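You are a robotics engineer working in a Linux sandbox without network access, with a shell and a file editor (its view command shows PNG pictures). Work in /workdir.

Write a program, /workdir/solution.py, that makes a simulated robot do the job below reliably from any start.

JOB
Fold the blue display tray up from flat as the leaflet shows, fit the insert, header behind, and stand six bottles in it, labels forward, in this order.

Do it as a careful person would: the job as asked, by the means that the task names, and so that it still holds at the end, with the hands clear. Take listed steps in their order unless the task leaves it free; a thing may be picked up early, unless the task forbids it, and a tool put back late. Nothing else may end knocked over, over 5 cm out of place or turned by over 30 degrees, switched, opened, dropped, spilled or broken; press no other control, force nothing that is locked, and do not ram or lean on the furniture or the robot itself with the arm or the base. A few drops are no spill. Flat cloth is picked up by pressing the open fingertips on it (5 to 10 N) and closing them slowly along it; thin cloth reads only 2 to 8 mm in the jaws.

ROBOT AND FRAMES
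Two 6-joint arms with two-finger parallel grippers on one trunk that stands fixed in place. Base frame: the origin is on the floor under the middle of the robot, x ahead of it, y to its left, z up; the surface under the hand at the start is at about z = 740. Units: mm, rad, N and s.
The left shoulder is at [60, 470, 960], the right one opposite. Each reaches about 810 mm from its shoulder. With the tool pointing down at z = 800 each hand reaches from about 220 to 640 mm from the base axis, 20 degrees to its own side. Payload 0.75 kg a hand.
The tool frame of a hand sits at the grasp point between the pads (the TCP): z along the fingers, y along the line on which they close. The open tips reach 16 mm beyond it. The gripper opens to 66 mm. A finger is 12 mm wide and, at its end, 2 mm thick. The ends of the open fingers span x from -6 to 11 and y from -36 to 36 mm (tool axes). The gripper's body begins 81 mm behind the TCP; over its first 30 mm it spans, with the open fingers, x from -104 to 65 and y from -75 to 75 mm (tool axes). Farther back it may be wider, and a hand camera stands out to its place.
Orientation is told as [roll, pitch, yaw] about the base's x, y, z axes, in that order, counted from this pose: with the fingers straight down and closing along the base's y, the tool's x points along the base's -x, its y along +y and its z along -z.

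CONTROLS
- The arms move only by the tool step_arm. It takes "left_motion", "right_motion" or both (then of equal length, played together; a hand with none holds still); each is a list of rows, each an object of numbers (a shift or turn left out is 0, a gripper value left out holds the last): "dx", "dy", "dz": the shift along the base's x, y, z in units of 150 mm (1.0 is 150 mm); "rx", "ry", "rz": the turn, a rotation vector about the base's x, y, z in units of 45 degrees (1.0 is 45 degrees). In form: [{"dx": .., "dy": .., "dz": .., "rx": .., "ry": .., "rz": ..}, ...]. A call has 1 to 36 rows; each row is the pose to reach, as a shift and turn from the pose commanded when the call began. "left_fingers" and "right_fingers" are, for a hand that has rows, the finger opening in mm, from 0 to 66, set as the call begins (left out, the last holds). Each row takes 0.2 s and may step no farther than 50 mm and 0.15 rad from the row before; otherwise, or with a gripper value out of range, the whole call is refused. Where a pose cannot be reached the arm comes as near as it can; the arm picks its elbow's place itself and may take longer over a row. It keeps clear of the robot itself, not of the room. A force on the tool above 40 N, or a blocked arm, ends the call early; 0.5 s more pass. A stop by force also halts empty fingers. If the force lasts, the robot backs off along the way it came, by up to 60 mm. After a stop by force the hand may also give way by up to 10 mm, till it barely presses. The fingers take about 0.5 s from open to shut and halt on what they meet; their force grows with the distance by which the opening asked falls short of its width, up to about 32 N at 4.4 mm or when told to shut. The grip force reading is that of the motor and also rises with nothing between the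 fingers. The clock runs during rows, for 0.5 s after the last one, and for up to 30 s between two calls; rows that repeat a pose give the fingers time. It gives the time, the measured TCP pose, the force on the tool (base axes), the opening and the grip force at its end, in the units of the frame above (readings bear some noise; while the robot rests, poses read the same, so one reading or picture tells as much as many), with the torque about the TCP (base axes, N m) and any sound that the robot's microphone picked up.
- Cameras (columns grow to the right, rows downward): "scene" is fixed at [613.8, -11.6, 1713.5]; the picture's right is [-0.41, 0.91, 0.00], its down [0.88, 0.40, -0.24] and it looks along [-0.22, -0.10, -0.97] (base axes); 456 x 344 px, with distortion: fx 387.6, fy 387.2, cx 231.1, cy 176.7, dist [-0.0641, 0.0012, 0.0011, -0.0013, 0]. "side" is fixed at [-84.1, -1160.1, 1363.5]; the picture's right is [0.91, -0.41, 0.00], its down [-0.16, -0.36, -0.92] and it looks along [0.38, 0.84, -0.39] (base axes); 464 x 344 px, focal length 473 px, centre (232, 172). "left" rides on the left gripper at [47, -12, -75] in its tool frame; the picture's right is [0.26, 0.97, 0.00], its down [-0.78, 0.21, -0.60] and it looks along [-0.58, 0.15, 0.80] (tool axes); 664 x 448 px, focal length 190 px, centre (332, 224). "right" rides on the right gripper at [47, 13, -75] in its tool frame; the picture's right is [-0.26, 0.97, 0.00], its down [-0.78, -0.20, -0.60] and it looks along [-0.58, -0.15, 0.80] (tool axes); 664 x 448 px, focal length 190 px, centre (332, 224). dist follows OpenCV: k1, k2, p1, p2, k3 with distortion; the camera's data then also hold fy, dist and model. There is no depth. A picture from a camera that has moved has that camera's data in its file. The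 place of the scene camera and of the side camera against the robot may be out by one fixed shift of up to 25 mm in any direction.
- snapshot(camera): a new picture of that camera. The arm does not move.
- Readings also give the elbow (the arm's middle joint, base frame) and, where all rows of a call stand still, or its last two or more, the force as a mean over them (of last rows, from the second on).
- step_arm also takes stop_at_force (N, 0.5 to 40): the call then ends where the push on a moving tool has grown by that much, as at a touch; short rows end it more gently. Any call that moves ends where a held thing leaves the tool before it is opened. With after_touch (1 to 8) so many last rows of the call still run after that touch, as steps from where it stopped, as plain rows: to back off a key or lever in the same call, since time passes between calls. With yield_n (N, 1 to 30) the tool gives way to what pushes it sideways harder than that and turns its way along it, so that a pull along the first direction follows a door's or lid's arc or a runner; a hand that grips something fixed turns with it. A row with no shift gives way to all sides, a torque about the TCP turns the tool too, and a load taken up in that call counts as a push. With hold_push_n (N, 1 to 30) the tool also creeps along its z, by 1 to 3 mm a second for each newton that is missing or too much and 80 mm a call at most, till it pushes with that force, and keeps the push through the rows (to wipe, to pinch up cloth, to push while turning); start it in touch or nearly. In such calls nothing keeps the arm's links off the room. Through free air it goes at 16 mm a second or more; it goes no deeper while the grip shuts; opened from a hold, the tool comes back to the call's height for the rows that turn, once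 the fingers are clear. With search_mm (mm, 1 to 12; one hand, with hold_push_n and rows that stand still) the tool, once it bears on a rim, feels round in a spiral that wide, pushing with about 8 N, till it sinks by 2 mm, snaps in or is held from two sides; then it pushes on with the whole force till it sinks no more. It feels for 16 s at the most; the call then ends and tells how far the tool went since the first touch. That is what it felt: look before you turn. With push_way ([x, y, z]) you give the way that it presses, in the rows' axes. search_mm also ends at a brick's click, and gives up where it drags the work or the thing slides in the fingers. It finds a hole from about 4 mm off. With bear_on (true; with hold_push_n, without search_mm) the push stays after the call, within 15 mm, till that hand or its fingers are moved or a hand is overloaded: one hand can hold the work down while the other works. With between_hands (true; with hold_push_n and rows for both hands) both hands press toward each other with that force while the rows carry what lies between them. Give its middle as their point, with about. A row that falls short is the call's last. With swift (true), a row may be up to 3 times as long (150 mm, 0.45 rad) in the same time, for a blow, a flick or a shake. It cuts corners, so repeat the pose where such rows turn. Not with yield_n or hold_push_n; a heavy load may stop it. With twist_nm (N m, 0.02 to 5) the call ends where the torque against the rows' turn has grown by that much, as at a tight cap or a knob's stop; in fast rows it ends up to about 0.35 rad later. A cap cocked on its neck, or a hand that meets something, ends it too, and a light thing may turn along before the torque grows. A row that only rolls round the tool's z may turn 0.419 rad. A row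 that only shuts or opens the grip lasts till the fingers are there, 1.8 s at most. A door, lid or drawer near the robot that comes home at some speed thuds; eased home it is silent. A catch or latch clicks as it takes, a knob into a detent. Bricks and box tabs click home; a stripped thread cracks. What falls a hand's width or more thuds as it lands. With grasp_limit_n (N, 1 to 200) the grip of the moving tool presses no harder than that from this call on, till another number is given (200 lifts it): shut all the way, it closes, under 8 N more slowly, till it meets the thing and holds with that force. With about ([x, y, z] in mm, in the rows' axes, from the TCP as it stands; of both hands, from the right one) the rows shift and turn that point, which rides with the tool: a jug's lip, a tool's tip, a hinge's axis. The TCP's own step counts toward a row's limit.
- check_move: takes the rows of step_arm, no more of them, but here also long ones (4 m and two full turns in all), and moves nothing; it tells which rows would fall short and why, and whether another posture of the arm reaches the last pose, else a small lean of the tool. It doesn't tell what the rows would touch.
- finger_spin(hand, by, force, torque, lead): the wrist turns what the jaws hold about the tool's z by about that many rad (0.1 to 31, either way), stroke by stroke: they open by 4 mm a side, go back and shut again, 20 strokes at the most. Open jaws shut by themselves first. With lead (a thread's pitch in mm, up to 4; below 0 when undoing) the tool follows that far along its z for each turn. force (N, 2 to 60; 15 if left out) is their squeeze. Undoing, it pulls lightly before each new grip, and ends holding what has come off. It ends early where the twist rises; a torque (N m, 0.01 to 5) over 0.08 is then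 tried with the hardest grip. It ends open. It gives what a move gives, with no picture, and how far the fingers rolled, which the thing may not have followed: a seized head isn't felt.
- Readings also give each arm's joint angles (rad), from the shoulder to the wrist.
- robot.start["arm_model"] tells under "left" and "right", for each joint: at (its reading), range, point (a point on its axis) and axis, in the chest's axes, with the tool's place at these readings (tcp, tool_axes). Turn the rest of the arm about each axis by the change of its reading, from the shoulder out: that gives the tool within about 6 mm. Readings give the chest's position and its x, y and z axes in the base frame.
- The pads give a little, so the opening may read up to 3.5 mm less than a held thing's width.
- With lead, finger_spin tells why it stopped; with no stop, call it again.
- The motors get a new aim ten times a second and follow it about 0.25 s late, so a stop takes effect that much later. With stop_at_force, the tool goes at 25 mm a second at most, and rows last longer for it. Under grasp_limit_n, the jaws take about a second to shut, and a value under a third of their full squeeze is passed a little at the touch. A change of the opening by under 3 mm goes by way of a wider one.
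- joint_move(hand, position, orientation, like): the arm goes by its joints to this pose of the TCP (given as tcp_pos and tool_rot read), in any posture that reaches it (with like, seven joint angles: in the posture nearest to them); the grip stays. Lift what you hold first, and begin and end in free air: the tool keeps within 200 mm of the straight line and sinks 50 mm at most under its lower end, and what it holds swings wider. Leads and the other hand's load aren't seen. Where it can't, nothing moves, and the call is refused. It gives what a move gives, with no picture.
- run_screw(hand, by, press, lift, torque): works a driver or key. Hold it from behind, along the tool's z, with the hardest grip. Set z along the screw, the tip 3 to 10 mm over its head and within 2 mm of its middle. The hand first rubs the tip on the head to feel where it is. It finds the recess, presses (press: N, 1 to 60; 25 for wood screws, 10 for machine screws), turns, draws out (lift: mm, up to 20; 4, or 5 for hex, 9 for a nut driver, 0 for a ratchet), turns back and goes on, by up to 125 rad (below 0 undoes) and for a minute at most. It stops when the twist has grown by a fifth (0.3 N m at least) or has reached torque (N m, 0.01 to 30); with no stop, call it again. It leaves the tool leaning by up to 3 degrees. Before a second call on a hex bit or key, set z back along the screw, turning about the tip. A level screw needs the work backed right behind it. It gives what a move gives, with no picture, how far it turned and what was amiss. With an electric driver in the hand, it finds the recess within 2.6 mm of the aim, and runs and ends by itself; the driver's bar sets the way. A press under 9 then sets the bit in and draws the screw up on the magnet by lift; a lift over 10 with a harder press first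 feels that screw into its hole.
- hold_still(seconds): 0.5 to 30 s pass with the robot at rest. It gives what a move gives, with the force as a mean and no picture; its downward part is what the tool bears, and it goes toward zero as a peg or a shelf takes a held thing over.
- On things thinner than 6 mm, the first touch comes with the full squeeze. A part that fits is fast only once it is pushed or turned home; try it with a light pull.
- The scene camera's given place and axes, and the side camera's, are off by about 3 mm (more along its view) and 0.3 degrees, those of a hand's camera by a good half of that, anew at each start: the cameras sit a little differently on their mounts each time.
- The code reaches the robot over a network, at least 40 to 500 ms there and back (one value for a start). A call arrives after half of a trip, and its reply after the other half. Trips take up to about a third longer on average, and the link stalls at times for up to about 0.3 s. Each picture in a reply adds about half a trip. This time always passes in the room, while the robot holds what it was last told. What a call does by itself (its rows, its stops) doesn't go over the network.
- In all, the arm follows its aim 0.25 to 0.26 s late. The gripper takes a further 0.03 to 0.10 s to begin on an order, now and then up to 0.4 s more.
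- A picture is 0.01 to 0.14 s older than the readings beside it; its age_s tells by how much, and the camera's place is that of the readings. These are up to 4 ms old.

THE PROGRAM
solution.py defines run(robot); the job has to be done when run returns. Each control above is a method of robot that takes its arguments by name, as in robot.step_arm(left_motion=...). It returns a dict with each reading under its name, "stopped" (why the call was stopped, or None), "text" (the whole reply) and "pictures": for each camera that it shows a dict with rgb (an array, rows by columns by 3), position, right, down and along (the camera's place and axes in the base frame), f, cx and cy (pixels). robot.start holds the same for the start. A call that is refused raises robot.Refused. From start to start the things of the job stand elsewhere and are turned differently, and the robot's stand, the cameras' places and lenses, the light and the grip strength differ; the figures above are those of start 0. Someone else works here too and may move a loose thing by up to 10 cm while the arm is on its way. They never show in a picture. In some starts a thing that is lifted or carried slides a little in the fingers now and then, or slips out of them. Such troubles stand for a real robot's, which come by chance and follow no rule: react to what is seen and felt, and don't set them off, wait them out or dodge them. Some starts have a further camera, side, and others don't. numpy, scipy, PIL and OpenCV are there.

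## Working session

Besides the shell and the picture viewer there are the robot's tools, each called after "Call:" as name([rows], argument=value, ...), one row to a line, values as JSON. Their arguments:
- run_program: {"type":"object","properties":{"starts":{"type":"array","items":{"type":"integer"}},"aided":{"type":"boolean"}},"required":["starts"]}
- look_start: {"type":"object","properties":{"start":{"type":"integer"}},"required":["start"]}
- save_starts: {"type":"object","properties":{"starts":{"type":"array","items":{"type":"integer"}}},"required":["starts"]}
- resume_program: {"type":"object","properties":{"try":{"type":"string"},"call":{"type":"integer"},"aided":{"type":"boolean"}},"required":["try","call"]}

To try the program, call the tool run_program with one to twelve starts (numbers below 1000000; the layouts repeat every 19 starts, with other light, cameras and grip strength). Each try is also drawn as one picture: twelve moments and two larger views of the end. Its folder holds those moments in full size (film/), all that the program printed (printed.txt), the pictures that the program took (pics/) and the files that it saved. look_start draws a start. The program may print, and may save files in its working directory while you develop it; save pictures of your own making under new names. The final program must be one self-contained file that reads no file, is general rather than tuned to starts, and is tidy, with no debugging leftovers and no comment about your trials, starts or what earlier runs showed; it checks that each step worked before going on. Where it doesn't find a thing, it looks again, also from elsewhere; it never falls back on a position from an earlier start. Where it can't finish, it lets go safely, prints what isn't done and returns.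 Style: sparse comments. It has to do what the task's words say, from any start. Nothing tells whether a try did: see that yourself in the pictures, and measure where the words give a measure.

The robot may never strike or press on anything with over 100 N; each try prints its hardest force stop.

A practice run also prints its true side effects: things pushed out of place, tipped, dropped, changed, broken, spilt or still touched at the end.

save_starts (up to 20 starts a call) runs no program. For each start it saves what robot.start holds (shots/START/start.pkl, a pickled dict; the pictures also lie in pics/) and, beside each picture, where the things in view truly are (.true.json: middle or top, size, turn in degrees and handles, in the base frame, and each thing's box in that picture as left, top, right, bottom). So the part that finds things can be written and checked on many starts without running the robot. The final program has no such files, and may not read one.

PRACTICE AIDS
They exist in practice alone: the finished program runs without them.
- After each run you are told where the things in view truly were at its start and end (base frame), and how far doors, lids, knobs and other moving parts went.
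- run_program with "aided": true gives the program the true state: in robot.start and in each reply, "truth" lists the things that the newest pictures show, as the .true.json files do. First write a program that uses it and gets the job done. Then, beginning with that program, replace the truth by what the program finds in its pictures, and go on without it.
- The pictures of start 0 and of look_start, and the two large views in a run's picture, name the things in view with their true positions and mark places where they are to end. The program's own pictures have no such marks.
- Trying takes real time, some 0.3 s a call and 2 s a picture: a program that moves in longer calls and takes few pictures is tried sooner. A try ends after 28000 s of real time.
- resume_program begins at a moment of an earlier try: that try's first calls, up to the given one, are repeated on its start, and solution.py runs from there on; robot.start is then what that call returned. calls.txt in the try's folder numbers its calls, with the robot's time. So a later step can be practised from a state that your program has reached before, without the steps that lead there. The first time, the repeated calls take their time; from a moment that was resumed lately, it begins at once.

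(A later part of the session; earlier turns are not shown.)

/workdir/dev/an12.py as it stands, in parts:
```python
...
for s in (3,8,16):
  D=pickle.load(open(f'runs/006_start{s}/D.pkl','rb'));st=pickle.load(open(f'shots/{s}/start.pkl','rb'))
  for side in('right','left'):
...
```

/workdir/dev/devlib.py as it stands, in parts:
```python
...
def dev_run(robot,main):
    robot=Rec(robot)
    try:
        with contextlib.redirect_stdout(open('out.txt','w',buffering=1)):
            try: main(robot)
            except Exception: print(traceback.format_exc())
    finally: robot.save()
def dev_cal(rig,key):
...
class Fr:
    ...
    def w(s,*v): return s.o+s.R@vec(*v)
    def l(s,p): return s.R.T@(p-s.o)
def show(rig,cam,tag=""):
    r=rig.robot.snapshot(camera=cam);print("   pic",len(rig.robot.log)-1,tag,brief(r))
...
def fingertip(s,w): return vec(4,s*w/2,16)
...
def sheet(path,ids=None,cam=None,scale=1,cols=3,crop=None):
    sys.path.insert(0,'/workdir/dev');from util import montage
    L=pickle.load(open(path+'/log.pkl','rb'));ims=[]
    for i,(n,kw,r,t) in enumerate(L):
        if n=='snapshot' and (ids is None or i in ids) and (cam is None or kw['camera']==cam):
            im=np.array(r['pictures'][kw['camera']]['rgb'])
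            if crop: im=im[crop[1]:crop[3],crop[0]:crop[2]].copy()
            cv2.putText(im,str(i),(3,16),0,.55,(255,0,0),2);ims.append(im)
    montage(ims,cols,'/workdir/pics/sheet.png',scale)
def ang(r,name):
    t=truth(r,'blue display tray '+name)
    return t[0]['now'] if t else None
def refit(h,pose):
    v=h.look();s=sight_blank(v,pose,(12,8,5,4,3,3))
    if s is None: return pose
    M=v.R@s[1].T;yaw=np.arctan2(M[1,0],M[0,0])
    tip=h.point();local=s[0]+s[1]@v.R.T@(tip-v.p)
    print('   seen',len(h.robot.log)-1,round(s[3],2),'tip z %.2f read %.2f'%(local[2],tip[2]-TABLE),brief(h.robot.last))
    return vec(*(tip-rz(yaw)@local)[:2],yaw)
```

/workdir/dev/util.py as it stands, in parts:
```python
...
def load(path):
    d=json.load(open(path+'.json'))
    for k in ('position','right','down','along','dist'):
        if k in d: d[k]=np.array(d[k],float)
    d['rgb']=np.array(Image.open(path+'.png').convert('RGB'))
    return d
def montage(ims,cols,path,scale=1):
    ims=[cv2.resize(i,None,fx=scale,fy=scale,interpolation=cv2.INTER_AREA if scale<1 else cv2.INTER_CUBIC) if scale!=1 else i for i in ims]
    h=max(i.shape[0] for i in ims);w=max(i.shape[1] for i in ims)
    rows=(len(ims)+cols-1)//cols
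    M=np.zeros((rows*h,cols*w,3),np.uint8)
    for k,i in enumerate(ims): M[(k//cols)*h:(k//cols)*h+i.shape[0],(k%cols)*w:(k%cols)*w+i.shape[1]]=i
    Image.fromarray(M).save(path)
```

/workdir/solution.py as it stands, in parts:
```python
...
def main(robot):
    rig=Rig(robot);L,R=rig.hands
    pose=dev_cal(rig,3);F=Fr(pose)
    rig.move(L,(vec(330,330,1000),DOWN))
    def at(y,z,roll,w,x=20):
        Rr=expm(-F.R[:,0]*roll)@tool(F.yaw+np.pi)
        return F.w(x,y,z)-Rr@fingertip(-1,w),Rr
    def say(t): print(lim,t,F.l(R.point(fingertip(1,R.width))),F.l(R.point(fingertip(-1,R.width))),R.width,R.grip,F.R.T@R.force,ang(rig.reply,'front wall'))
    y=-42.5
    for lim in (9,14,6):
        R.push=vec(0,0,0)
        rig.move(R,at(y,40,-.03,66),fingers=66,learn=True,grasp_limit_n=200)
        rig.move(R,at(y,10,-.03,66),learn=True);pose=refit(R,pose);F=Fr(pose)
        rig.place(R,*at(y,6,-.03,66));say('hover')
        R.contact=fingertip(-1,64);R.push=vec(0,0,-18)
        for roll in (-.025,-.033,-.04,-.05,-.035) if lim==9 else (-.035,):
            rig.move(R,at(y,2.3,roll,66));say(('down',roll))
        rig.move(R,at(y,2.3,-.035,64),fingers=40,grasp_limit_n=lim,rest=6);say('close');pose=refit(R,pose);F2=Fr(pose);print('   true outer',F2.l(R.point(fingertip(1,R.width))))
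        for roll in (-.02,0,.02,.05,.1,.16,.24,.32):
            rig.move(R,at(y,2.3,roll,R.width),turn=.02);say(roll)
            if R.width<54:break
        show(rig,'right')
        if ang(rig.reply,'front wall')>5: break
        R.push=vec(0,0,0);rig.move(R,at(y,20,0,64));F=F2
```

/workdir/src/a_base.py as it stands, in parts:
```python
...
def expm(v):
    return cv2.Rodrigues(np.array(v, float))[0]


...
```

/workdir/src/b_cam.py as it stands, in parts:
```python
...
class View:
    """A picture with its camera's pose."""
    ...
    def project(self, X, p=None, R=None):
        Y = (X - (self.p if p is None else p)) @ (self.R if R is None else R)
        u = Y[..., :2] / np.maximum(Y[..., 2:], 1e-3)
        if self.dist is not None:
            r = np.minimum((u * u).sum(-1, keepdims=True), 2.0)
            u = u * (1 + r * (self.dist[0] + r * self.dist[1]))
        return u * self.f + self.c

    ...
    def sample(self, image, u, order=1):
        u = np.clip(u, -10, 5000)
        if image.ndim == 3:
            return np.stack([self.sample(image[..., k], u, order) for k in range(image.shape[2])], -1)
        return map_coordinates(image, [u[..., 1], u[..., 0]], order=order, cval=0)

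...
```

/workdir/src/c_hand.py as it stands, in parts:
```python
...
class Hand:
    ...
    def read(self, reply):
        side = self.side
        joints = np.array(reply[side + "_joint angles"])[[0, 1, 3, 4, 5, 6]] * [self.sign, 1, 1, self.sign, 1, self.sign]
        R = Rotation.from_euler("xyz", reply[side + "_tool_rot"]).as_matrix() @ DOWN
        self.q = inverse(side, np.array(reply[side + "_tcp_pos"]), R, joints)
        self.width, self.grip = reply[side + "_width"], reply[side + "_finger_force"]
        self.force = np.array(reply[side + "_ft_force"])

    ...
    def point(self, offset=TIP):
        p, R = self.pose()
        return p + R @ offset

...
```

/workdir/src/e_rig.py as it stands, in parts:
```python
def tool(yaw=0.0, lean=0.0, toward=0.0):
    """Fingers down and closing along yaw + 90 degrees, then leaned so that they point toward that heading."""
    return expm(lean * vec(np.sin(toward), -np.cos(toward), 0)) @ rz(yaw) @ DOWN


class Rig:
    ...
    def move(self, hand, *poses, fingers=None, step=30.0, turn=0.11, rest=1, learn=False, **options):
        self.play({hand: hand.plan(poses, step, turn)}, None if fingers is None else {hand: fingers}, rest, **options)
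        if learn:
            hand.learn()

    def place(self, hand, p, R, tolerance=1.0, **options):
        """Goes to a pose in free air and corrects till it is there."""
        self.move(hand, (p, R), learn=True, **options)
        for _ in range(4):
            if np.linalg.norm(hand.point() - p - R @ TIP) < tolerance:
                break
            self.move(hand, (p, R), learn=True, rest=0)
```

```bash
cd /workdir; ./o; ./sheet -s 0.6
```

```text
== /workdir/runs/015_start3
   seen 4 0.97 tip z 8.41 read 8.10  @[487.0, -71.0, 741.0] -87.0 t0
9 hover [  20.7 -107.7    4. ] [ 20.4 -41.7   6. ] 66.0 0.0 [-3.1  3.7  0. ] -0.0
9 ('down', -0.025) [  22.1 -109.6    0.7] [ 22.  -43.6   2.2] 66.0 0.1 [ 3.  -3.3 22.3] 0.0
9 ('down', -0.033) [  22.  -108.9    0.4] [ 21.9 -43.4   2.1] 65.5 0.0 [ 1.8 -1.5 26.6] 0.0
9 ('down', -0.04) [  22.  -108.9    0.4] [ 21.9 -43.5   2.3] 65.5 0.1 [-0.   1.2 24.8] 0.0
9 ('down', -0.05) [  22.  -109.1    0.4] [ 21.9 -43.    2.8] 66.1 0.2 [-0.4  3.1 24.6] 0.0
9 ('down', -0.035) [  21.9 -109.     0.5] [ 22.  -43.7   2.5] 65.4 0.1 [ 2.4 -0.3 21.9] 0.0
9 close [  22.2 -106.6    0.5] [ 22.  -45.3   2.3] 61.3 7.4 [ 3.5 -2.  23.8] 0.2
   seen 13 0.96 tip z 1.35 read 1.39  @[485.0, -71.0, 741.0] -87.0 t0
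   true outer [  21.5 -105.5    0.5]
9 -0.02 [  22.1 -106.5    1. ] [ 21.9 -45.1   2.2] 61.4 7.2 [ 3.5 -3.2 22. ] 0.9
9 0 [  22.  -107.     2.3] [ 21.8 -45.6   2.2] 61.4 7.3 [ 4.2 -3.  21.6] 2.4
9 0.02 [  22.2 -106.6    3.9] [ 22.  -45.2   2.6] 61.4 6.7 [ 3.7 -4.7 22.5] 4.1
9 0.05 [  22.2 -106.7    5.5] [ 22.  -45.5   2.2] 61.3 7.1 [ 3.2 -4.4 22.4] 6.3
9 0.1 [  22.1 -106.2    8.7] [ 21.8 -45.4   2.5] 61.1 6.3 [ 5.4 -4.7 23.4] 10.0
9 0.16 [ 22.3 -94.6  10. ] [ 22.1 -47.5   2.4] 47.7 1.1 [ 1.5  1.4 19.2] 0.1
   pic 20   @[483.0, -71.0, 741.0] -87.0 t0
   seen 24 0.96 tip z 11.33 read 11.51  @[479.0, -73.0, 741.0] -88.0 t0
14 hover [  19.  -108.2    3.5] [ 18.4 -42.3   5.7] 66.0 0.0 [-0.5 -0.5  0.5] 0.1
14 ('down', -0.035) [  20.4 -109.     0.2] [ 19.8 -43.    2.1] 66.0 0.0 [-0.8 -0.4 24.8] 0.1
14 close [  20.5 -106.5    0.3] [ 19.9 -44.8   2.1] 61.7 11.3 [ 0.7 -2.6 22.9] 0.1
   seen 32 0.96 tip z 1.29 read 1.17  @[477.0, -73.0, 741.0] -88.0 t0
   true outer [  20.5 -105.4    0.3]
14 -0.02 [  20.5 -106.6    0.8] [ 19.9 -44.9   2.1] 61.7 11.9 [ 2.  -4.7 22.5] 0.9
14 0 [  20.3 -106.5    2.6] [ 19.7 -45.    2.5] 61.5 12.6 [ 3.  -4.7 21.8] 2.6
14 0.02 [  20.5 -106.7    4. ] [ 19.9 -45.2   2.5] 61.5 12.8 [ 3.7 -5.1 22.9] 4.4
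14 0.05 [  20.5 -106.1    5.8] [ 19.8 -45.    2.3] 61.2 12.1 [ 2.8 -5.4 24.1] 6.6
14 0.1 [  20.5 -105.9    8.6] [ 19.9 -45.2   2.5] 61.0 12.4 [ 3.1 -5.  21.6] 10.0
14 0.16 [ 21.3 -89.7   8.9] [ 20.9 -49.9   2.4] 40.3 0.1 [-1.8  0.9 18.3] 0.2
   pic 39   @[473.0, -74.0, 741.0] -88.0 t0
   seen 43 0.97 tip z 12.40 read 12.57  @[471.0, -76.0, 741.0] -88.0 t0
6 hover [  20.8 -108.9    4.3] [ 20.3 -42.9   6.1] 66.0 0.1 [ 1.4 -1.2 -2.1] 0.2
6 ('down', -0.035) [  21.6 -108.8    0.5] [ 21.2 -43.1   2.4] 65.7 0.0 [ 1.7  0.  22.7] 0.2
6 close [  21.5 -108.3    0.5] [ 21.  -43.5   2.3] 64.8 6.3 [ 1.4 -1.5 23.7] 0.2
   seen 49 0.95 tip z 1.37 read 1.42  @[471.0, -76.0, 741.0] -88.0 t0
   true outer [  22.2 -108.3    0.5]
6 -0.02 [  21.5 -105.8    1.2] [ 21.  -44.    2.2] 61.8 3.9 [ 1.  -2.5 20.9] 0.6
6 0 [  21.6 -105.7    2.2] [ 21.1 -43.9   2.2] 61.8 3.5 [ 3.3 -3.3 20.5] 1.9
6 0.02 [  21.4 -105.6    4.1] [ 20.9 -43.7   2.3] 61.9 6.8 [ 3.  -3.8 22.2] 2.9
6 0.05 [ 21.8 -95.2   4.8] [ 21.6 -45.9   2.4] 49.3 1.8 [-1.3  2.9 17.2] 1.0
   pic 54  fw=1 @[469.0, -76.0, 741.0] -88.0 t0
```

```bash
cd /workdir; python3 - <<'E'
s=open('solution.py').read()
s=s.replace("for lim in (9,14,6):","for lim in (12,18):")
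s=s.replace("(-.025,-.033,-.04,-.05,-.035) if lim==9 else (-.035,)","(-.035,)")
s=s.replace("(-.02,0,.02,.05,.1,.16,.24,.32)","(-.01,.04,.08,.1,.115,.13,.145,.16,.18,.2,.23,.26,.3,.35,.4)")
s=s.replace("say(roll)\n","say(roll)\n            if roll in (.1,.13,.2,.3): show(rig,'right')\n")
s=s.replace("vec(0,0,-18)","vec(0,0,-22)")
open('solution.py','w').write(s)
E
```

```text
(no output)
```

Call:
run_program(starts=[3], aided=true)

```text
start 3: the program ran to its end; ended at 37 s after 33 calls; force stops 0; side effects: none; picture: runs/016_start3/film.png
truly, at the start (base frame, mm): blue display tray middle [487.0, -71.0, 741.0], turned -87.0 degrees; white display insert middle [516.0, -433.0, 802.0], turned 2.0 degrees; syrup bottle middle [324.0, 217.0, 788.0], turned -32.0 degrees; syrup bottle middle [388.0, 225.0, 788.0], turned -173.0 degrees; syrup bottle middle [580.0, 168.0, 788.0], turned -96.0 degrees; syrup bottle middle [357.0, 319.0, 788.0], turned 163.0 degrees; syrup bottle middle [515.0, 201.0, 788.0], turned -149.0 degrees; syrup bottle middle [532.0, 288.0, 788.0], turned 38.0 degrees; blue display tray front wall middle [404.0, -74.0, 741.0], turned to -0.0 degrees (shut 90.0, open 0.0); blue display tray left front ear middle [401.0, 39.0, 741.0], turned to -0.0 degrees (shut 90.0, open 0.0); blue display tray right front ear middle [411.0, -188.0, 741.0], turned to 0.0 degrees (shut 90.0, open 0.0); blue display tray left inner wall middle [479.0, 95.0, 741.0], turned to -0.0 degrees (shut 90.0, open 0.0); blue display tray left outer wall middle [481.0, 44.0, 741.0], turned to 0.0 degrees (shut 90.0, open 0.0); blue display tray left wall top middle [480.0, 70.0, 741.0], turned to -0.0 degrees (shut 90.0, open 0.0);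 blue display tray right outer wall middle [492.0, -185.0, 741.0], turned to 0.0 degrees (shut 90.0, open 0.0); blue display tray right wall top middle [493.0, -211.0, 741.0], turned to -0.0 degrees (shut 90.0, open 0.0)
truly, at the end (base frame, mm): blue display tray middle [468.0, -78.0, 741.0], turned -88.0 degrees; white display insert middle [516.0, -433.0, 802.0], turned 2.0 degrees; syrup bottle middle [324.0, 217.0, 788.0], turned -32.0 degrees; syrup bottle middle [388.0, 225.0, 788.0], turned -173.0 degrees; syrup bottle middle [580.0, 168.0, 788.0], turned -96.0 degrees; syrup bottle middle [357.0, 319.0, 788.0], turned 163.0 degrees; syrup bottle middle [515.0, 201.0, 788.0], turned -149.0 degrees; syrup bottle middle [532.0, 288.0, 788.0], turned 38.0 degrees; blue display tray front wall middle [386.0, -80.0, 741.0], turned to 0.1 degrees (shut 90.0, open 0.0); blue display tray right front ear middle [392.0, -194.0, 741.0], turned to 0.0 degrees (shut 90.0, open 0.0); blue display tray right outer wall middle [472.0, -192.0, 741.0], turned to 0.3 degrees (shut 90.0, open 0.0); blue display tray left front ear middle [384.0, 33.0, 741.0], turned to 0.0 degrees (shut 90.0, open 0.0); blue display tray right wall top middle [473.0, -218.0, 741.0], turned to -0.0 degrees (shut 90.0, open 0.0); blue display tray left outer wall middle [464.0, 37.0, 741.0], turned to 0.3 degrees (shut 90.0, open 0.0); blue display tray back wall middle [550.0, -75.0, 741.0], turned to 0.0 degrees (shut 90.0, open 0.0); blue display tray right inner wall middle [474.0, -243.0, 741.0], turned to -0.0 degrees (shut 90.0, open 0.0)
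truly, parts that move: blue display tray front wall turns from 90 (shut) to 0 (open) degrees: -0 at the start, -0 to 9.6 on the way, 0.1 at the end; blue display tray left front ear turns from 90 (shut) to 0 (open) degrees: -0 at the start, -0 to -0 on the way, 0 at the end; blue display tray right front ear turns from 90 (shut) to 0 (open) degrees: 0 at the start, 0 to 0 on the way, 0 at the end; blue display tray left inner wall turns from 90 (shut) to 0 (open) degrees: -0 at the start, -0 to -0 on the way, -0 at the end; blue display tray left outer wall turns from 90 (shut) to 0 (open) degrees: 0 at the start, 0 to 0.3 on the way, 0.3 at the end; blue display tray left wall top turns from 90 (shut) to 0 (open) degrees: -0 at the start, -0 to -0 on the way, 0 at the end; blue display tray right outer wall turns from 90 (shut) to 0 (open) degrees: 0 at the start, 0 to 0.3 on the way, 0.3 at the end; blue display tray right wall top turns from 90 (shut) to 0 (open) degrees: -0 at the start, -0 to -0 on the way, -0 at the end
```

```bash
cd /workdir; ./o; ./sheet -s 0.6
```

```text
== /workdir/runs/016_start3
   seen 4 0.96 tip z 8.07 read 7.81  @[487.0, -71.0, 741.0] -87.0 t0
12 hover [  21.  -108.8    3.6] [ 20.5 -42.8   5.6] 66.0 0.0 [-1.8  2.1  1.3] -0.0
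12 ('down', -0.035) [  22.3 -109.3    0.5] [ 21.9 -43.4   2.3] 65.9 0.1 [ 0.4  0.3 30.9] 0.0
12 close [  22.1 -109.1    0.5] [ 21.7 -44.4   2.3] 64.7 9.5 [ 2.2 -2.1 32. ] 0.0
   seen 9 0.95 tip z 1.43 read 1.38  @[486.0, -70.0, 741.0] -87.0 t0
   true outer [  22.  -108.7    0.5]
12 -0.01 [  22.1 -106.4    1.5] [ 21.7 -44.6   2.2] 61.8 9.4 [ 2.3 -1.4 26.2] 1.1
12 0.04 [  22.1 -106.1    5.3] [ 21.6 -44.6   2.6] 61.6 10.5 [ 3.5 -4.3 27.9] 5.4
12 0.08 [ 22.5 -88.7   5.7] [ 22.3 -48.2   2.7] 40.6 1.7 [-2.   4.4 21.2] 0.6
   pic 13  fw=1 @[482.0, -71.0, 741.0] -88.0 t0
   seen 17 0.94 tip z 12.71 read 13.31 fw=1 @[476.0, -75.0, 741.0] -88.0 t0
18 hover [  20.2 -108.3    3.8] [ 19.8 -42.4   5.5] 66.0 0.1 [-4.3  3.3 -1.2] -0.0
18 ('down', -0.035) [  23.1 -110.4    0.6] [ 22.8 -44.5   2.5] 66.0 0.0 [ 0.5  1.6 28.1] 0.0
18 close [  23.3 -107.8    0.6] [ 22.8 -46.5   2.4] 61.3 16.7 [ 3.  -2.  27.6] 0.0
   seen 25 0.95 tip z 1.31 read 1.52  @[473.0, -76.0, 741.0] -88.0 t0
   true outer [  22.9 -105.2    0.6]
18 -0.01 [  23.1 -107.7    1.8] [ 22.7 -46.3   2.3] 61.4 15.8 [ 4.2 -4.7 25.6] 1.6
18 0.04 [  23.  -107.7    4.8] [ 22.5 -46.2   2.3] 61.6 15.4 [ 3.1 -4.8 25.5] 5.3
18 0.08 [  23.  -107.7    7.7] [ 22.6 -46.4   2.5] 61.5 16.3 [ 4.1 -5.6 26.2] 8.7
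18 0.1 [  22.9 -107.3    8.6] [ 22.4 -46.7   2.5] 60.9 16.3 [ 4.4 -4.5 25.6] 9.6
   pic 30  fw=10 @[474.0, -76.0, 741.0] -88.0 t0
18 0.115 [ 23.7 -91.    7. ] [ 23.6 -51.5   2.5] 39.8 0.9 [ 0.4  0.9 21.8] 0.1
   pic 32   @[469.0, -77.0, 741.0] -88.0 t0
```

```bash
cd /workdir; ./sheet 25 30 -s 3 -c 2 -x "(240,120,450,330)"
```

```text
(no output)
```

View /workdir/pics/sheet.png

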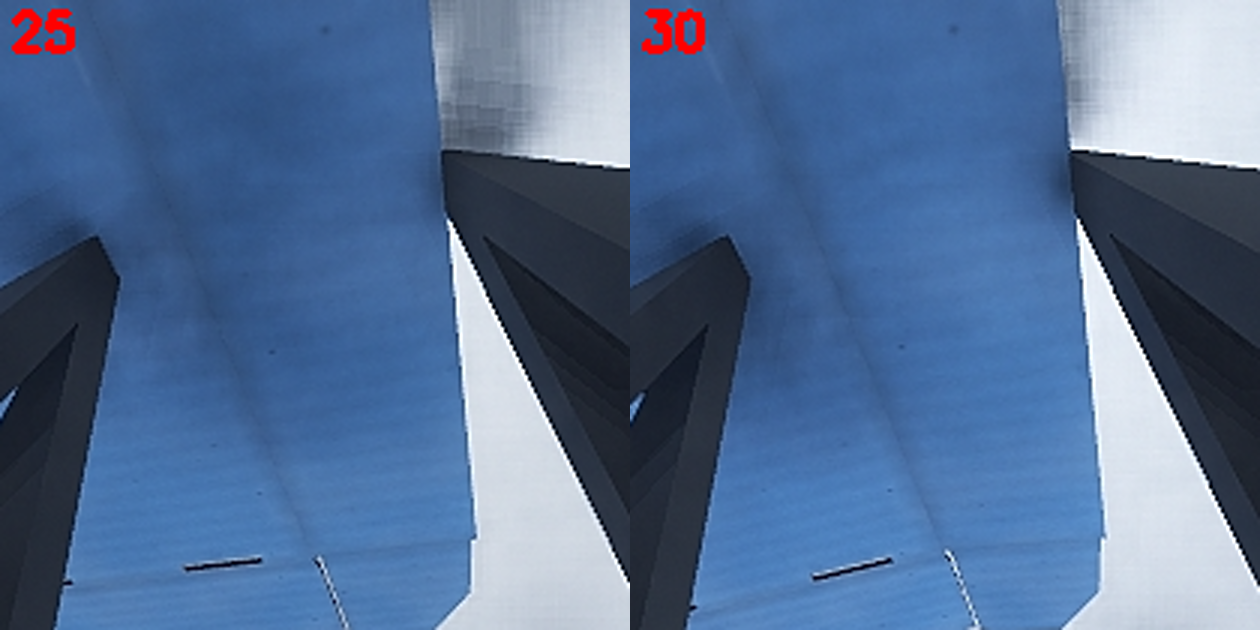

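```bash
cd /workdir; python3 - <<'E'
exec(open('/workdir/dev/devlib.py').read())
np.set_printoptions(suppress=True,precision=2,linewidth=170)
for run,a,b in (('016',18,32),('015',26,39)):
  L=pickle.load(open(glob.glob(f'runs/{run}*')[0]+'/log.pkl','rb'))
  for i in range(a,b):
    n,kw,r,_=L[i]
    if n=='step_arm': print(i,r['time'],len(kw['right_motion']),ang(r,'front wall'),rz(rad(87))@r['right_ft_torque'],rz(rad(87))@r['right_ft_force'],r['right_width'],r['right_finger_force'],r['right_tool_rot'])
print(L[37][2]['text'][-400:])
print(L[38][2]['text'][-400:])
E
```

```text
18 21.6 2 -0.0 [-0.08  0.    0.03] [-3.74  5.1  -0.8 ] 65.9 0.0 [-0.026, 0.033, 1.592]
19 22.4 1 -0.0 [-0.04  0.01  0.  ] [-3.89  4.21 -3.1 ] 66.0 0.1 [-0.024, 0.038, 1.593]
20 23.2 1 -0.0 [ 0.04 -0.02  0.03] [ 0.5  -0.03 -1.6 ] 66.0 0.1 [-0.022, 0.036, 1.592]
21 24.0 1 -0.0 [ 0.07  0.02 -0.02] [ 3.63 -3.29  0.2 ] 66.0 0.1 [-0.024, 0.033, 1.592]
22 24.8 1 -0.0 [-0.04  0.01 -0.03] [-4.33  3.33 -1.2 ] 66.0 0.1 [-0.024, 0.033, 1.594]
23 26.0 3 0.0 [-0.06 -0.17  0.2 ] [ 0.48  1.58 28.1 ] 66.0 0.0 [-0.026, 0.036, 1.593]
24 28.0 7 0.0 [ 0.29 -0.02  0.05] [ 3.   -2.06 27.6 ] 61.3 16.7 [-0.026, 0.037, 1.595]
26 29.3 3 1.6 [ 0.87 -0.1  -0.08] [ 4.16 -4.72 25.6 ] 61.4 15.8 [-0.005, 0.04, 1.595]
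27 30.7 4 5.3 [ 0.87 -0.14 -0.07] [ 3.05 -4.77 25.5 ] 61.6 15.4 [0.044, 0.044, 1.595]
28 32.6 4 8.7 [ 0.88 -0.13  0.02] [ 4.11 -5.62 26.2 ] 61.5 16.3 [0.089, 0.042, 1.596]
29 33.8 3 9.6 [ 0.89 -0.1   0.04] [ 4.37 -4.53 25.6 ] 60.9 16.3 [0.105, 0.039, 1.596]
31 35.5 2 0.1 [ 0.44 -0.11  0.06] [ 0.45  0.88 21.8 ] 39.8 0.9 [0.119, 0.035, 1.592]
26 29.3 1 0.1 [0.04 0.03 0.07] [ 3.   -1.96  1.3 ] 66.0 0.0 [-0.024, 0.035, 1.599]
27 30.1 1 0.1 [-0.01 -0.06  0.03] [ 2.48 -2.43  2.  ] 66.0 0.0 [-0.028, 0.031, 1.599]
28 30.8 1 0.1 [-0.07 -0.01 -0.04] [-0.52 -0.27  1.3 ] 66.0 0.1 [-0.026, 0.033, 1.599]
29 31.6 1 0.1 [-0.03  0.   -0.07] [-0.53 -0.47  0.5 ] 66.0 0.0 [-0.03, 0.03, 1.598]
30 32.6 2 0.1 [-0.26 -0.11  0.15] [-0.82 -0.36 24.8 ] 66.0 0.0 [-0.026, 0.034, 1.599]
31 34.6 7 0.1 [ 0.26 -0.05 -0.01] [ 0.66 -2.64 22.9 ] 61.7 11.3 [-0.026, 0.034, 1.599]
33 35.8 2 0.9 [ 0.79 -0.07 -0.1 ] [ 1.96 -4.71 22.5 ] 61.7 11.9 [-0.017, 0.035, 1.599]
34 37.0 3 2.6 [ 0.74 -0.12 -0.09] [ 2.96 -4.66 21.8 ] 61.5 12.6 [0.005, 0.037, 1.599]
35 38.1 3 4.4 [ 0.76 -0.1  -0.13] [ 3.64 -5.1  22.9 ] 61.5 12.8 [0.029, 0.038, 1.599]
36 39.4 3 6.6 [ 0.77 -0.12 -0.11] [ 2.82 -5.45 24.1 ] 61.2 12.1 [0.06, 0.033, 1.6]
37 40.7 4 10.0 [ 0.83 -0.11 -0.02] [ 3.04 -4.97 21.6 ] 61.0 12.4 [0.105, 0.037, 1.601]
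38 42.8 5 0.2 [ 0.46 -0.03  0.05] [-1.76  0.89 18.3 ] 40.3 0.1 [0.166, 0.033, 1.599]

right_ft_force: [-4.8, -3.3, 21.6]
right_ft_torque: [-0.07, -0.83, -0.02]
right_width: 61.0
right_finger_force: 12.4
right_joint angles: [0.805, 0.885, 0.0, 1.192, 0.052, 1.166, -0.819]
right_elbow: [247.4, -275.4, 1104.0]
right joints allow a turn about the tool's z of: [3.84, -2.094]
chest position: [-0.5, 0.1, 960.1]
chest axes: [[1.0, 0.0, 0.0004], [0.0, 1.0, -0.0001], [-0.0004, 0.0001, 1.0]]
1.599]
right_ft_force: [0.8, 1.8, 18.3]
right_ft_torque: [-0.01, -0.46, 0.05]
right_width: 40.3
right_finger_force: 0.1
right_joint angles: [0.778, 0.93, 0.0, 1.107, 0.093, 1.25, -0.853]
right_elbow: [256.1, -273.8, 1093.5]
right joints allow a turn about the tool's z of: [3.84, -2.094]
chest position: [-0.4, 0.1, 960.1]
chest axes: [[1.0, 0.0, 0.0002], [0.0, 1.0, -0.0001], [-0.0002, 0.0001, 1.0]]
```

```bash
cd /workdir; cat > solution.py <<'E'
exec(open('/workdir/dev/devlib.py').read())
def run(robot): dev_run(robot,main)
def main(robot):
    rig=Rig(robot);L,R=rig.hands
    pose=dev_cal(rig,3);F=Fr(pose)
    rig.move(L,(vec(330,330,1000),DOWN))
    def at(y,z,roll,w,x=20):
        Rr=expm(-F.R[:,0]*roll)@tool(F.yaw+np.pi)
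        return F.w(x,y,z)-Rr@fingertip(-1,w),Rr
    def say(t): print(t,F.l(R.point(fingertip(1,R.width))),F.l(R.point(fingertip(-1,R.width))),R.width,R.grip,F.R.T@R.force,ang(rig.reply,'front wall'))
    for name,w0,lim,rolls,turn in (('hold',66,10,(.04,.04,.04,.04,.06,.08,.09,.1,.11,.12,.13,.14),.02),('fast',66,10,(.3,),.1),('pos',66,None,(.05,.1,.15,.2,.3),.03),('narrow',56,10,(.05,.1,.15,.2,.3),.03)):
        print(name);y=-108+w0
        R.push=vec(0,0,0)
        rig.move(R,at(y,40,-.033,w0),fingers=w0,learn=True,grasp_limit_n=200)
        rig.move(R,at(y,10,-.033,w0),learn=True);pose=refit(R,pose);F=Fr(pose)
        rig.place(R,*at(y,6,-.033,w0))
        R.contact=fingertip(-1,w0);R.push=vec(0,0,-18)
        rig.move(R,at(y,2.3,-2.1/w0,w0))
        if lim: rig.move(R,at(y,2.3,-2.1/w0,w0-2),fingers=w0-16,grasp_limit_n=lim,rest=6)
        else: rig.move(R,at(y,2.3,-2.1/w0,w0-2),fingers=R.width-abs(F.l(R.point(fingertip(1,R.width)))[1]+106)-2.5,rest=6)
        say('close');w=R.width
        for k,roll in enumerate(rolls):
            rig.move(R,at(y,2.3,roll,w),turn=turn,rest=20 if name=='hold' and 0<k<4 else 1);say(roll)
            if R.width<w-5:break
        if ang(rig.reply,'front wall')>12: show(rig,'right')
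        R.push=vec(0,0,0);rig.move(R,at(y,10,0,w),fingers=66,grasp_limit_n=200);rig.move(R,at(y,50,0,w));print('left at',ang(rig.reply,'front wall'))
        if ang(rig.reply,'front wall')>3: break
        pose=refit(R,pose);F=Fr(pose)
E
```

```text
(no output)
```

Call:
run_program(starts=[3], aided=true)

```text
start 3: the program ran to its end; ended at 85 s after 68 calls; force stops 1, the hardest at 40 N; side effects: none; picture: runs/017_start3/film.png
truly, at the start (base frame, mm): blue display tray middle [487.0, -71.0, 741.0], turned -87.0 degrees; white display insert middle [516.0, -433.0, 802.0], turned 2.0 degrees; syrup bottle middle [324.0, 217.0, 788.0], turned -32.0 degrees; syrup bottle middle [388.0, 225.0, 788.0], turned -173.0 degrees; syrup bottle middle [580.0, 168.0, 788.0], turned -96.0 degrees; syrup bottle middle [357.0, 319.0, 788.0], turned 163.0 degrees; syrup bottle middle [515.0, 201.0, 788.0], turned -149.0 degrees; syrup bottle middle [532.0, 288.0, 788.0], turned 38.0 degrees; blue display tray front wall middle [404.0, -74.0, 741.0], turned to -0.0 degrees (shut 90.0, open 0.0); blue display tray left front ear middle [401.0, 39.0, 741.0], turned to -0.0 degrees (shut 90.0, open 0.0); blue display tray right front ear middle [411.0, -188.0, 741.0], turned to 0.0 degrees (shut 90.0, open 0.0); blue display tray left inner wall middle [479.0, 95.0, 741.0], turned to -0.0 degrees (shut 90.0, open 0.0); blue display tray left outer wall middle [481.0, 44.0, 741.0], turned to 0.0 degrees (shut 90.0, open 0.0); blue display tray left wall top middle [480.0, 70.0, 741.0], turned to -0.0 degrees (shut 90.0, open 0.0); blue display tray right outer wall middle [492.0, -185.0, 741.0], turned to 0.0 degrees (shut 90.0, open 0.0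); blue display tray right wall top middle [493.0, -211.0, 741.0], turned to -0.0 degrees (shut 90.0, open 0.0)
truly, at the end (base frame, mm): blue display tray middle [502.0, -70.0, 741.0], turned -91.0 degrees; white display insert middle [516.0, -433.0, 802.0], turned 2.0 degrees; syrup bottle middle [324.0, 217.0, 788.0], turned -32.0 degrees; syrup bottle middle [388.0, 225.0, 788.0], turned -173.0 degrees; syrup bottle middle [580.0, 168.0, 788.0], turned -96.0 degrees; syrup bottle middle [357.0, 319.0, 788.0], turned 163.0 degrees; syrup bottle middle [515.0, 201.0, 788.0], turned -149.0 degrees; syrup bottle middle [532.0, 288.0, 788.0], turned 38.0 degrees; blue display tray front wall middle [419.0, -69.0, 741.0], turned to 0.2 degrees (shut 90.0, open 0.0); blue display tray right front ear middle [419.0, -183.0, 741.0], turned to 0.2 degrees (shut 90.0, open 0.0); blue display tray right outer wall middle [500.0, -184.0, 741.0], turned to 0.3 degrees (shut 90.0, open 0.0); blue display tray left front ear middle [423.0, 45.0, 741.0], turned to 0.5 degrees (shut 90.0, open 0.0); blue display tray right wall top middle [499.0, -210.0, 741.0], turned to 0.0 degrees (shut 90.0, open 0.0); blue display tray left outer wall middle [503.0, 44.0, 741.0], turned to 0.4 degrees (shut 90.0, open 0.0); blue display tray right inner wall middle [499.0, -236.0, 741.0], turned to -0.0 degrees (shut 90.0, open 0.0); blue display tray back wall middle [584.0, -71.0, 741.0], turned to 0.0 degrees (shut 90.0, open 0.0)
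truly, parts that move: blue display tray front wall turns from 90 (shut) to 0 (open) degrees: -0 at the start, -0 to 11.1 on the way, 0.2 at the end; blue display tray left front ear turns from 90 (shut) to 0 (open) degrees: -0 at the start, -0 to 0.5 on the way, 0.5 at the end; blue display tray right front ear turns from 90 (shut) to 0 (open) degrees: 0 at the start, 0 to 0.2 on the way, 0.2 at the end; blue display tray left inner wall turns from 90 (shut) to 0 (open) degrees: -0 at the start, -0 to -0 on the way, -0 at the end; blue display tray left outer wall turns from 90 (shut) to 0 (open) degrees: 0 at the start, 0 to 0.4 on the way, 0.4 at the end; blue display tray left wall top turns from 90 (shut) to 0 (open) degrees: -0 at the start, -0.1 to -0 on the way, -0.1 at the end; blue display tray right outer wall turns from 90 (shut) to 0 (open) degrees: 0 at the start, 0 to 0.4 on the way, 0.3 at the end; blue display tray right wall top turns from 90 (shut) to 0 (open) degrees: -0 at the start, -0 to -0 on the way, 0 at the end
```

```bash
cd /workdir; ./o; ./sheet -s 0.6
```

```text
== /workdir/runs/017_start3
hold
   seen 4 0.98 tip z 6.93 read 6.79  @[487.0, -71.0, 741.0] -87.0 t0
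close [  20.4 -106.9    0.5] [ 20.3 -45.6   2.3] 61.3 9.5 [-0.5 -1.1 23.7] 0.3
0.04 [  20.7 -106.8    4.8] [ 20.4 -45.6   2.5] 61.2 9.2 [ 1.6 -3.4 22.1] 5.3
0.04 [  20.7 -106.8    4.9] [ 20.4 -45.7   2.5] 61.1 8.8 [ 0.9 -2.5 22. ] 5.4
0.04 [  20.7 -106.8    4.9] [ 20.4 -45.7   2.5] 61.1 8.4 [ 1.8 -2.3 22. ] 5.5
0.04 [  20.7 -106.6    4.9] [ 20.4 -45.7   2.4] 61.0 8.3 [ 1.3 -2.4 21.7] 5.5
0.06 [  20.8 -106.4    5.8] [ 20.5 -45.5   2.3] 61.0 7.9 [ 1.1 -2.6 23.1] 6.8
0.08 [  21.  -106.4    7.2] [ 20.5 -45.7   2.6] 60.9 7.7 [ 0.9 -3.4 21.5] 8.1
0.09 [  20.9 -106.3    8.1] [ 20.5 -45.7   2.5] 60.9 7.2 [ 2.1 -2.9 22.1] 9.1
0.1 [  20.8 -106.4    8.6] [ 20.4 -45.8   2.4] 60.9 9.8 [ 2.1 -1.3 21. ] 9.8
0.11 [  20.7 -106.3    9. ] [ 20.3 -45.8   2.6] 60.9 9.2 [ 3.1 -2.5 21.7] 10.3
0.12 [  20.8 -105.9    9.5] [ 20.4 -45.5   2.3] 60.8 8.7 [ 2.6 -3.7 21.7] 11.1
0.13 [  20.9 -101.     9.6] [ 20.5 -46.7   2.6] 54.7 0.5 [ 0.4  1.1 20. ] 0.1
left at 0.2
   seen 24 0.97 tip z 48.73 read 48.07  @[486.0, -71.0, 741.0] -87.0 t0
fast
   seen 27 0.98 tip z 9.36 read 9.41  @[486.0, -71.0, 741.0] -87.0 t0
close [  19.3 -106.8    0.4] [ 19.1 -43.3   2.2] 63.6 9.9 [ 0.1 -1.9 24. ] 0.0
0.3 [ 20.2 -94.9  17.6] [ 19.9 -46.4   2.9] 50.7 0.0 [ 0.1  0.9 18.3] 0.1
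   !! 36 stopped in row 1 (right hand): the force on the tool passed its limit at 40 N (the readings are from after the stop); the commanded pose is now the measured one ['stopped in row 1 (right hand
left at 0.2
   seen 38 0.97 tip z 59.16 read 59.37  @[483.0, -72.0, 741.0] -87.0 t0
pos
   seen 41 0.93 tip z 10.77 read 10.64  @[483.0, -72.0, 741.0] -87.0 t0
close [  19.9 -107.5    0.4] [ 19.8 -46.4   3.3] 61.2 0.1 [ 0.3  0.8 26.9] 0.2
0.05 [  20.3 -107.7    4.2] [ 19.9 -47.1   2.5] 60.6 0.0 [ 2.4 -4.1 22. ] 0.2
0.1 [  20.1 -107.6    7.2] [ 19.7 -47.    2.4] 60.8 0.1 [ 4.3 -4.3 22.5] 0.2
0.15 [  20.1 -107.4   10. ] [ 19.9 -47.1   2.4] 60.8 0.1 [ 3.  -4.3 21.9] 0.2
0.2 [  20.  -106.5   13.2] [ 19.9 -46.9   2.6] 60.5 0.0 [ 0.8 -2.1 21.7] 0.2
0.3 [  19.8 -104.6   19.3] [ 19.6 -47.    2.7] 60.0 0.0 [ 2.3 -4.2 21.3] 0.2
left at 0.3
   seen 56 0.97 tip z 49.20 read 48.62  @[485.0, -71.0, 741.0] -87.0 t0
narrow
   seen 59 0.94 tip z 8.93 read 8.65  @[485.0, -71.0, 741.0] -87.0 t0
close [  22.1 -108.5    0.6] [ 22.  -64.2   2.4] 44.3 9.0 [ 3.1 -3.9 24.9] 0.1
0.05 [  22.  -108.1    4.6] [ 21.7 -64.1   2.5] 44.1 9.0 [ 5.7 -9.  24.5] 4.8
   !! 64 stopped in row 3 (right hand): the held thing left the tool; the commanded pose is now the measured one ['stopped in row 3 (right hand): the held thing left the tool; the commanded pose is no
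0.1 [  21.3 -106.3    6.6] [ 21.  -63.2   2.5] 43.3 0.0 [-2.4  0.9  1.1] 0.4
0.15 [  20.6 -102.2    8. ] [ 20.5 -63.4   2.5] 39.2 0.0 [ 5.7 -6.9 23.7] 0.3
left at 0.2
   seen 68 0.36 tip z 32.67 read 50.05  @[502.0, -70.0, 741.0] -91.0 t0
```

```bash
cd /workdir; cat > solution.py <<'E'
exec(open('/workdir/dev/devlib.py').read())
def run(robot): dev_run(robot,main)
def main(robot):
    rig=Rig(robot);L,R=rig.hands
    pose=dev_cal(rig,3);F=Fr(pose)
    rig.move(L,(vec(330,330,1000),DOWN))
    def at(y,z,roll,w):
        Rr=rz(yw)@expm(-F.R[:,0]*roll)@expm(F.R[:,1]*pitch)@tool(F.yaw+np.pi)
        return F.w(x,y,z+5*abs(pitch))-Rr@fingertip(-1,w),Rr
    def say(t): print(t,F.l(R.point(fingertip(1,R.width))),F.l(R.point(fingertip(-1,R.width))),R.width,R.grip,ang(rig.reply,'front wall'))
    for x,yw,pitch,lim in ((0,0,0,10),(70,0,0,10),(20,.3,0,10),(20,0,.2,10),(20,0,-.2,10),(20,0,0,6)):
        print('==',x,yw,pitch,lim);w0=66;y=-107.5+w0*np.cos(yw)-5*abs(yw)
        R.push=vec(0,0,0)
        rig.move(R,at(y,25,-.028,w0),fingers=w0,learn=True,grasp_limit_n=200);pose=refit(R,pose);F=Fr(pose)
        rig.place(R,*at(y,6,-.028,w0))
        R.contact=fingertip(-1,w0);R.push=vec(0,0,-16)
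        rig.move(R,at(y,2.3,-.028,w0))
        rig.move(R,at(y,2.3,-.028,w0-2),fingers=w0-14,grasp_limit_n=lim,rest=6)
        say('close');w=R.width;seq=[]
        for roll in (.02,.06,.08,.1,.12,.14,.17,.2,.25,.3,.4):
            rig.move(R,at(y,2.3,roll,w),turn=.03);seq.append((roll,ang(rig.reply,'front wall'),R.width,round(F.l(R.point(fingertip(1,R.width)))[2].item(),1)))
            if seq[-1][1]<1:break
        print(seq)
        if ang(rig.reply,'front wall')>12: show(rig,'right')
        R.push=vec(0,0,0);rig.move(R,at(y,10,roll,w));rig.move(R,at(y,30,0,w),fingers=66,grasp_limit_n=200);print('left at',ang(rig.reply,'front wall'))
        if ang(rig.reply,'front wall')>3: break
        pose=refit(R,pose);F=Fr(pose)
E
sed -i 's/s=sight_blank(v,pose,(12,8,5,4,3,3))/s=sight_blank(v,pose)/' dev/devlib.py
```

```text
(no output)
```

Call:
run_program(starts=[3], aided=true)

```text
start 3: the program ran to its end; ended at 95 s after 83 calls; force stops 0; side effects: none; picture: runs/018_start3/film.png
truly, at the start (base frame, mm): blue display tray middle [487.0, -71.0, 741.0], turned -87.0 degrees; white display insert middle [516.0, -433.0, 802.0], turned 2.0 degrees; syrup bottle middle [324.0, 217.0, 788.0], turned -32.0 degrees; syrup bottle middle [388.0, 225.0, 788.0], turned -173.0 degrees; syrup bottle middle [580.0, 168.0, 788.0], turned -96.0 degrees; syrup bottle middle [357.0, 319.0, 788.0], turned 163.0 degrees; syrup bottle middle [515.0, 201.0, 788.0], turned -149.0 degrees; syrup bottle middle [532.0, 288.0, 788.0], turned 38.0 degrees; blue display tray front wall middle [404.0, -74.0, 741.0], turned to -0.0 degrees (shut 90.0, open 0.0); blue display tray left front ear middle [401.0, 39.0, 741.0], turned to -0.0 degrees (shut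 90.0, open 0.0); blue display tray right front ear middle [411.0, -188.0, 741.0], turned to 0.0 degrees (shut 90.0, open 0.0); blue display tray left inner wall middle [479.0, 95.0, 741.0], turned to -0.0 degrees (shut 90.0, open 0.0); blue display tray left outer wall middle [481.0, 44.0, 741.0], turned to 0.0 degrees (shut 90.0, open 0.0); blue display tray left wall top middle [480.0, 70.0, 741.0], turned to -0.0 degrees (shut 90.0, open 0.0); blue display tray right outer wall middle [492.0, -185.0, 741.0], turned to 0.0 degrees (shut 90.0, open 0.0); blue display tray right wall top middle [493.0, -211.0, 741.0], turned to -0.0 degrees (shut 90.0, open 0.0)
truly, at the end (base frame, mm): blue display tray middle [472.0, -80.0, 741.0], turned -87.0 degrees; white display insert middle [516.0, -433.0, 802.0], turned 2.0 degrees; syrup bottle middle [324.0, 217.0, 788.0], turned -32.0 degrees; syrup bottle middle [388.0, 225.0, 788.0], turned -173.0 degrees; syrup bottle middle [580.0, 168.0, 788.0], turned -96.0 degrees; syrup bottle middle [357.0, 319.0, 788.0], turned 163.0 degrees; syrup bottle middle [515.0, 201.0, 788.0], turned -149.0 degrees; syrup bottle middle [532.0, 288.0, 788.0], turned 38.0 degrees; blue display tray front wall middle [391.0, -84.0, 746.0], turned to 12.4 degrees (shut 90.0, open 0.0); blue display tray right front ear middle [398.0, -198.0, 746.0], turned to 0.5 degrees (shut 90.0, open 0.0); blue display tray right outer wall middle [478.0, -194.0, 741.0], turned to 0.2 degrees (shut 90.0, open 0.0); blue display tray left front ear middle [386.0, 30.0, 746.0], turned to 0.0 degrees (shut 90.0, open 0.0); blue display tray right wall top middle [480.0, -220.0, 741.0], turned to 0.0 degrees (shut 90.0, open 0.0); blue display tray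 left outer wall middle [466.0, 35.0, 741.0], turned to 0.1 degrees (shut 90.0, open 0.0); blue display tray back wall middle [554.0, -75.0, 741.0], turned to 0.1 degrees (shut 90.0, open 0.0); blue display tray right inner wall middle [481.0, -245.0, 741.0], turned to 0.0 degrees (shut 90.0, open 0.0)
truly, parts that move: blue display tray front wall turns from 90 (shut) to 0 (open) degrees: -0 at the start, -0 to 34.6 on the way, 12.4 at the end; blue display tray left front ear turns from 90 (shut) to 0 (open) degrees: -0 at the start, -0 to 0.1 on the way, 0 at the end; blue display tray right front ear turns from 90 (shut) to 0 (open) degrees: 0 at the start, 0 to 0.5 on the way, 0.5 at the end; blue display tray left inner wall turns from 90 (shut) to 0 (open) degrees: -0 at the start, -0 to -0 on the way, -0 at the end; blue display tray left outer wall turns from 90 (shut) to 0 (open) degrees: 0 at the start, 0 to 0.5 on the way, 0.1 at the end; blue display tray left wall top turns from 90 (shut) to 0 (open) degrees: -0 at the start, -0 to -0 on the way, 0 at the end; blue display tray right outer wall turns from 90 (shut) to 0 (open) degrees: 0 at the start, 0 to 0.3 on the way, 0.2 at the end; blue display tray right wall top turns from 90 (shut) to 0 (open) degrees: -0 at the start, -0 to -0 on the way, 0 at the end
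```

```bash
cd /workdir; W=300 ./o | grep -v seen
```

```text
== /workdir/runs/018_start3
== 0 0 0 10
close [   1.1 -106.     0.5] [  0.7 -42.    2.3] 64.0 8.0 0.1
[(0.02, 3.3, 64.2, 3.2), (0.06, 6.2, 63.9, 5.6), (0.08, 0.3, 61.5, 6.9)]
left at 0.5
== 70 0 0 10
close [  71.1 -105.5    0.7] [ 70.9 -42.7   2.4] 62.8 9.2 0.6
[(0.02, 4.0, 62.5, 3.3), (0.06, 7.0, 62.4, 5.9), (0.08, 8.3, 62.2, 6.8), (0.1, 10.2, 62.1, 8.6), (0.12, 12.1, 62.3, 10.2), (0.14, 13.2, 62.0, 11.0), (0.17, 15.8, 62.0, 13.3), (0.2, 1.2, 52.7, 13.1), (0.25, 1.2, 52.9, 15.6), (0.3, 1.2, 52.8, 18.4), (0.4, 1.2, 52.8, 23.5)]
left at 1.2
== 20 0.3 0 10
close [  39.6 -106.8    0.5] [ 20.2 -45.4   2.2] 64.4 9.6 0.9
[(0.02, 4.4, 64.1, 3.3), (0.06, 7.6, 64.0, 5.8), (0.08, 9.8, 63.7, 7.9), (0.1, 10.5, 63.7, 8.4), (0.12, 12.3, 64.1, 9.7), (0.14, 13.7, 64.0, 11.1), (0.17, 15.9, 63.2, 13.2), (0.2, 2.0, 52.9, 12.5), (0.25, 2.0, 52.8, 15.5), (0.3, 2.0, 52.9, 18.1), (0.4, 2.0, 52.7, 23.3)]
left at 2.0
== 20 0 0.2 10
close [  20.5 -104.9    1.3] [ 20.1 -41.5   3. ] 63.5 9.1 2.0
[(0.02, 5.4, 63.5, 4.5), (0.06, 8.8, 63.1, 7.0), (0.08, 10.0, 63.3, 8.1), (0.1, 11.5, 63.3, 9.3), (0.12, 13.3, 62.9, 10.7), (0.14, 15.0, 63.1, 11.9), (0.17, 17.3, 63.0, 13.9), (0.2, 19.7, 62.5, 16.0), (0.25, 23.4, 62.1, 18.8), (0.3, 27.3, 61.4, 21.6), (0.4, 34.6, 58.1, 26.9)]
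   pic 81  fw=34 @[471.0, -79.0, 741.0] -87.0 t0
left at 12.4
```

```bash
cd /workdir; cat > dev/an16.py <<'E'
exec(open('/workdir/dev/devlib.py').read())
sys.path.insert(0,'dev');from util import montage
ims=[]
for s in range(19):
    st=pickle.load(open(f'shots/{s}/start.pkl','rb'));v=View(st['pictures']['scene'])
    xs=np.arange(900,50,-4.);ys=np.arange(800,-850,-4.)
    G=np.stack([*np.meshgrid(xs,ys,indexing='ij'),np.full((len(xs),len(ys)),740.)],-1)
    im=v.sample(v.rgb.astype(np.float32),v.project(G)).astype(np.uint8).copy()
    for y in (600,400,200,0,-400):
        for x in (200,400,600): cv2.circle(im,(int((800-y)/4),int((900-x)/4)),2,(255,0,0),-1)
    cv2.putText(im,str(s),(3,16),0,.55,(255,255,0),2);ims.append(im)
montage(ims,4,'pics/sheet.png')
E
python3 dev/an16.py
```

```text
(no output)
```

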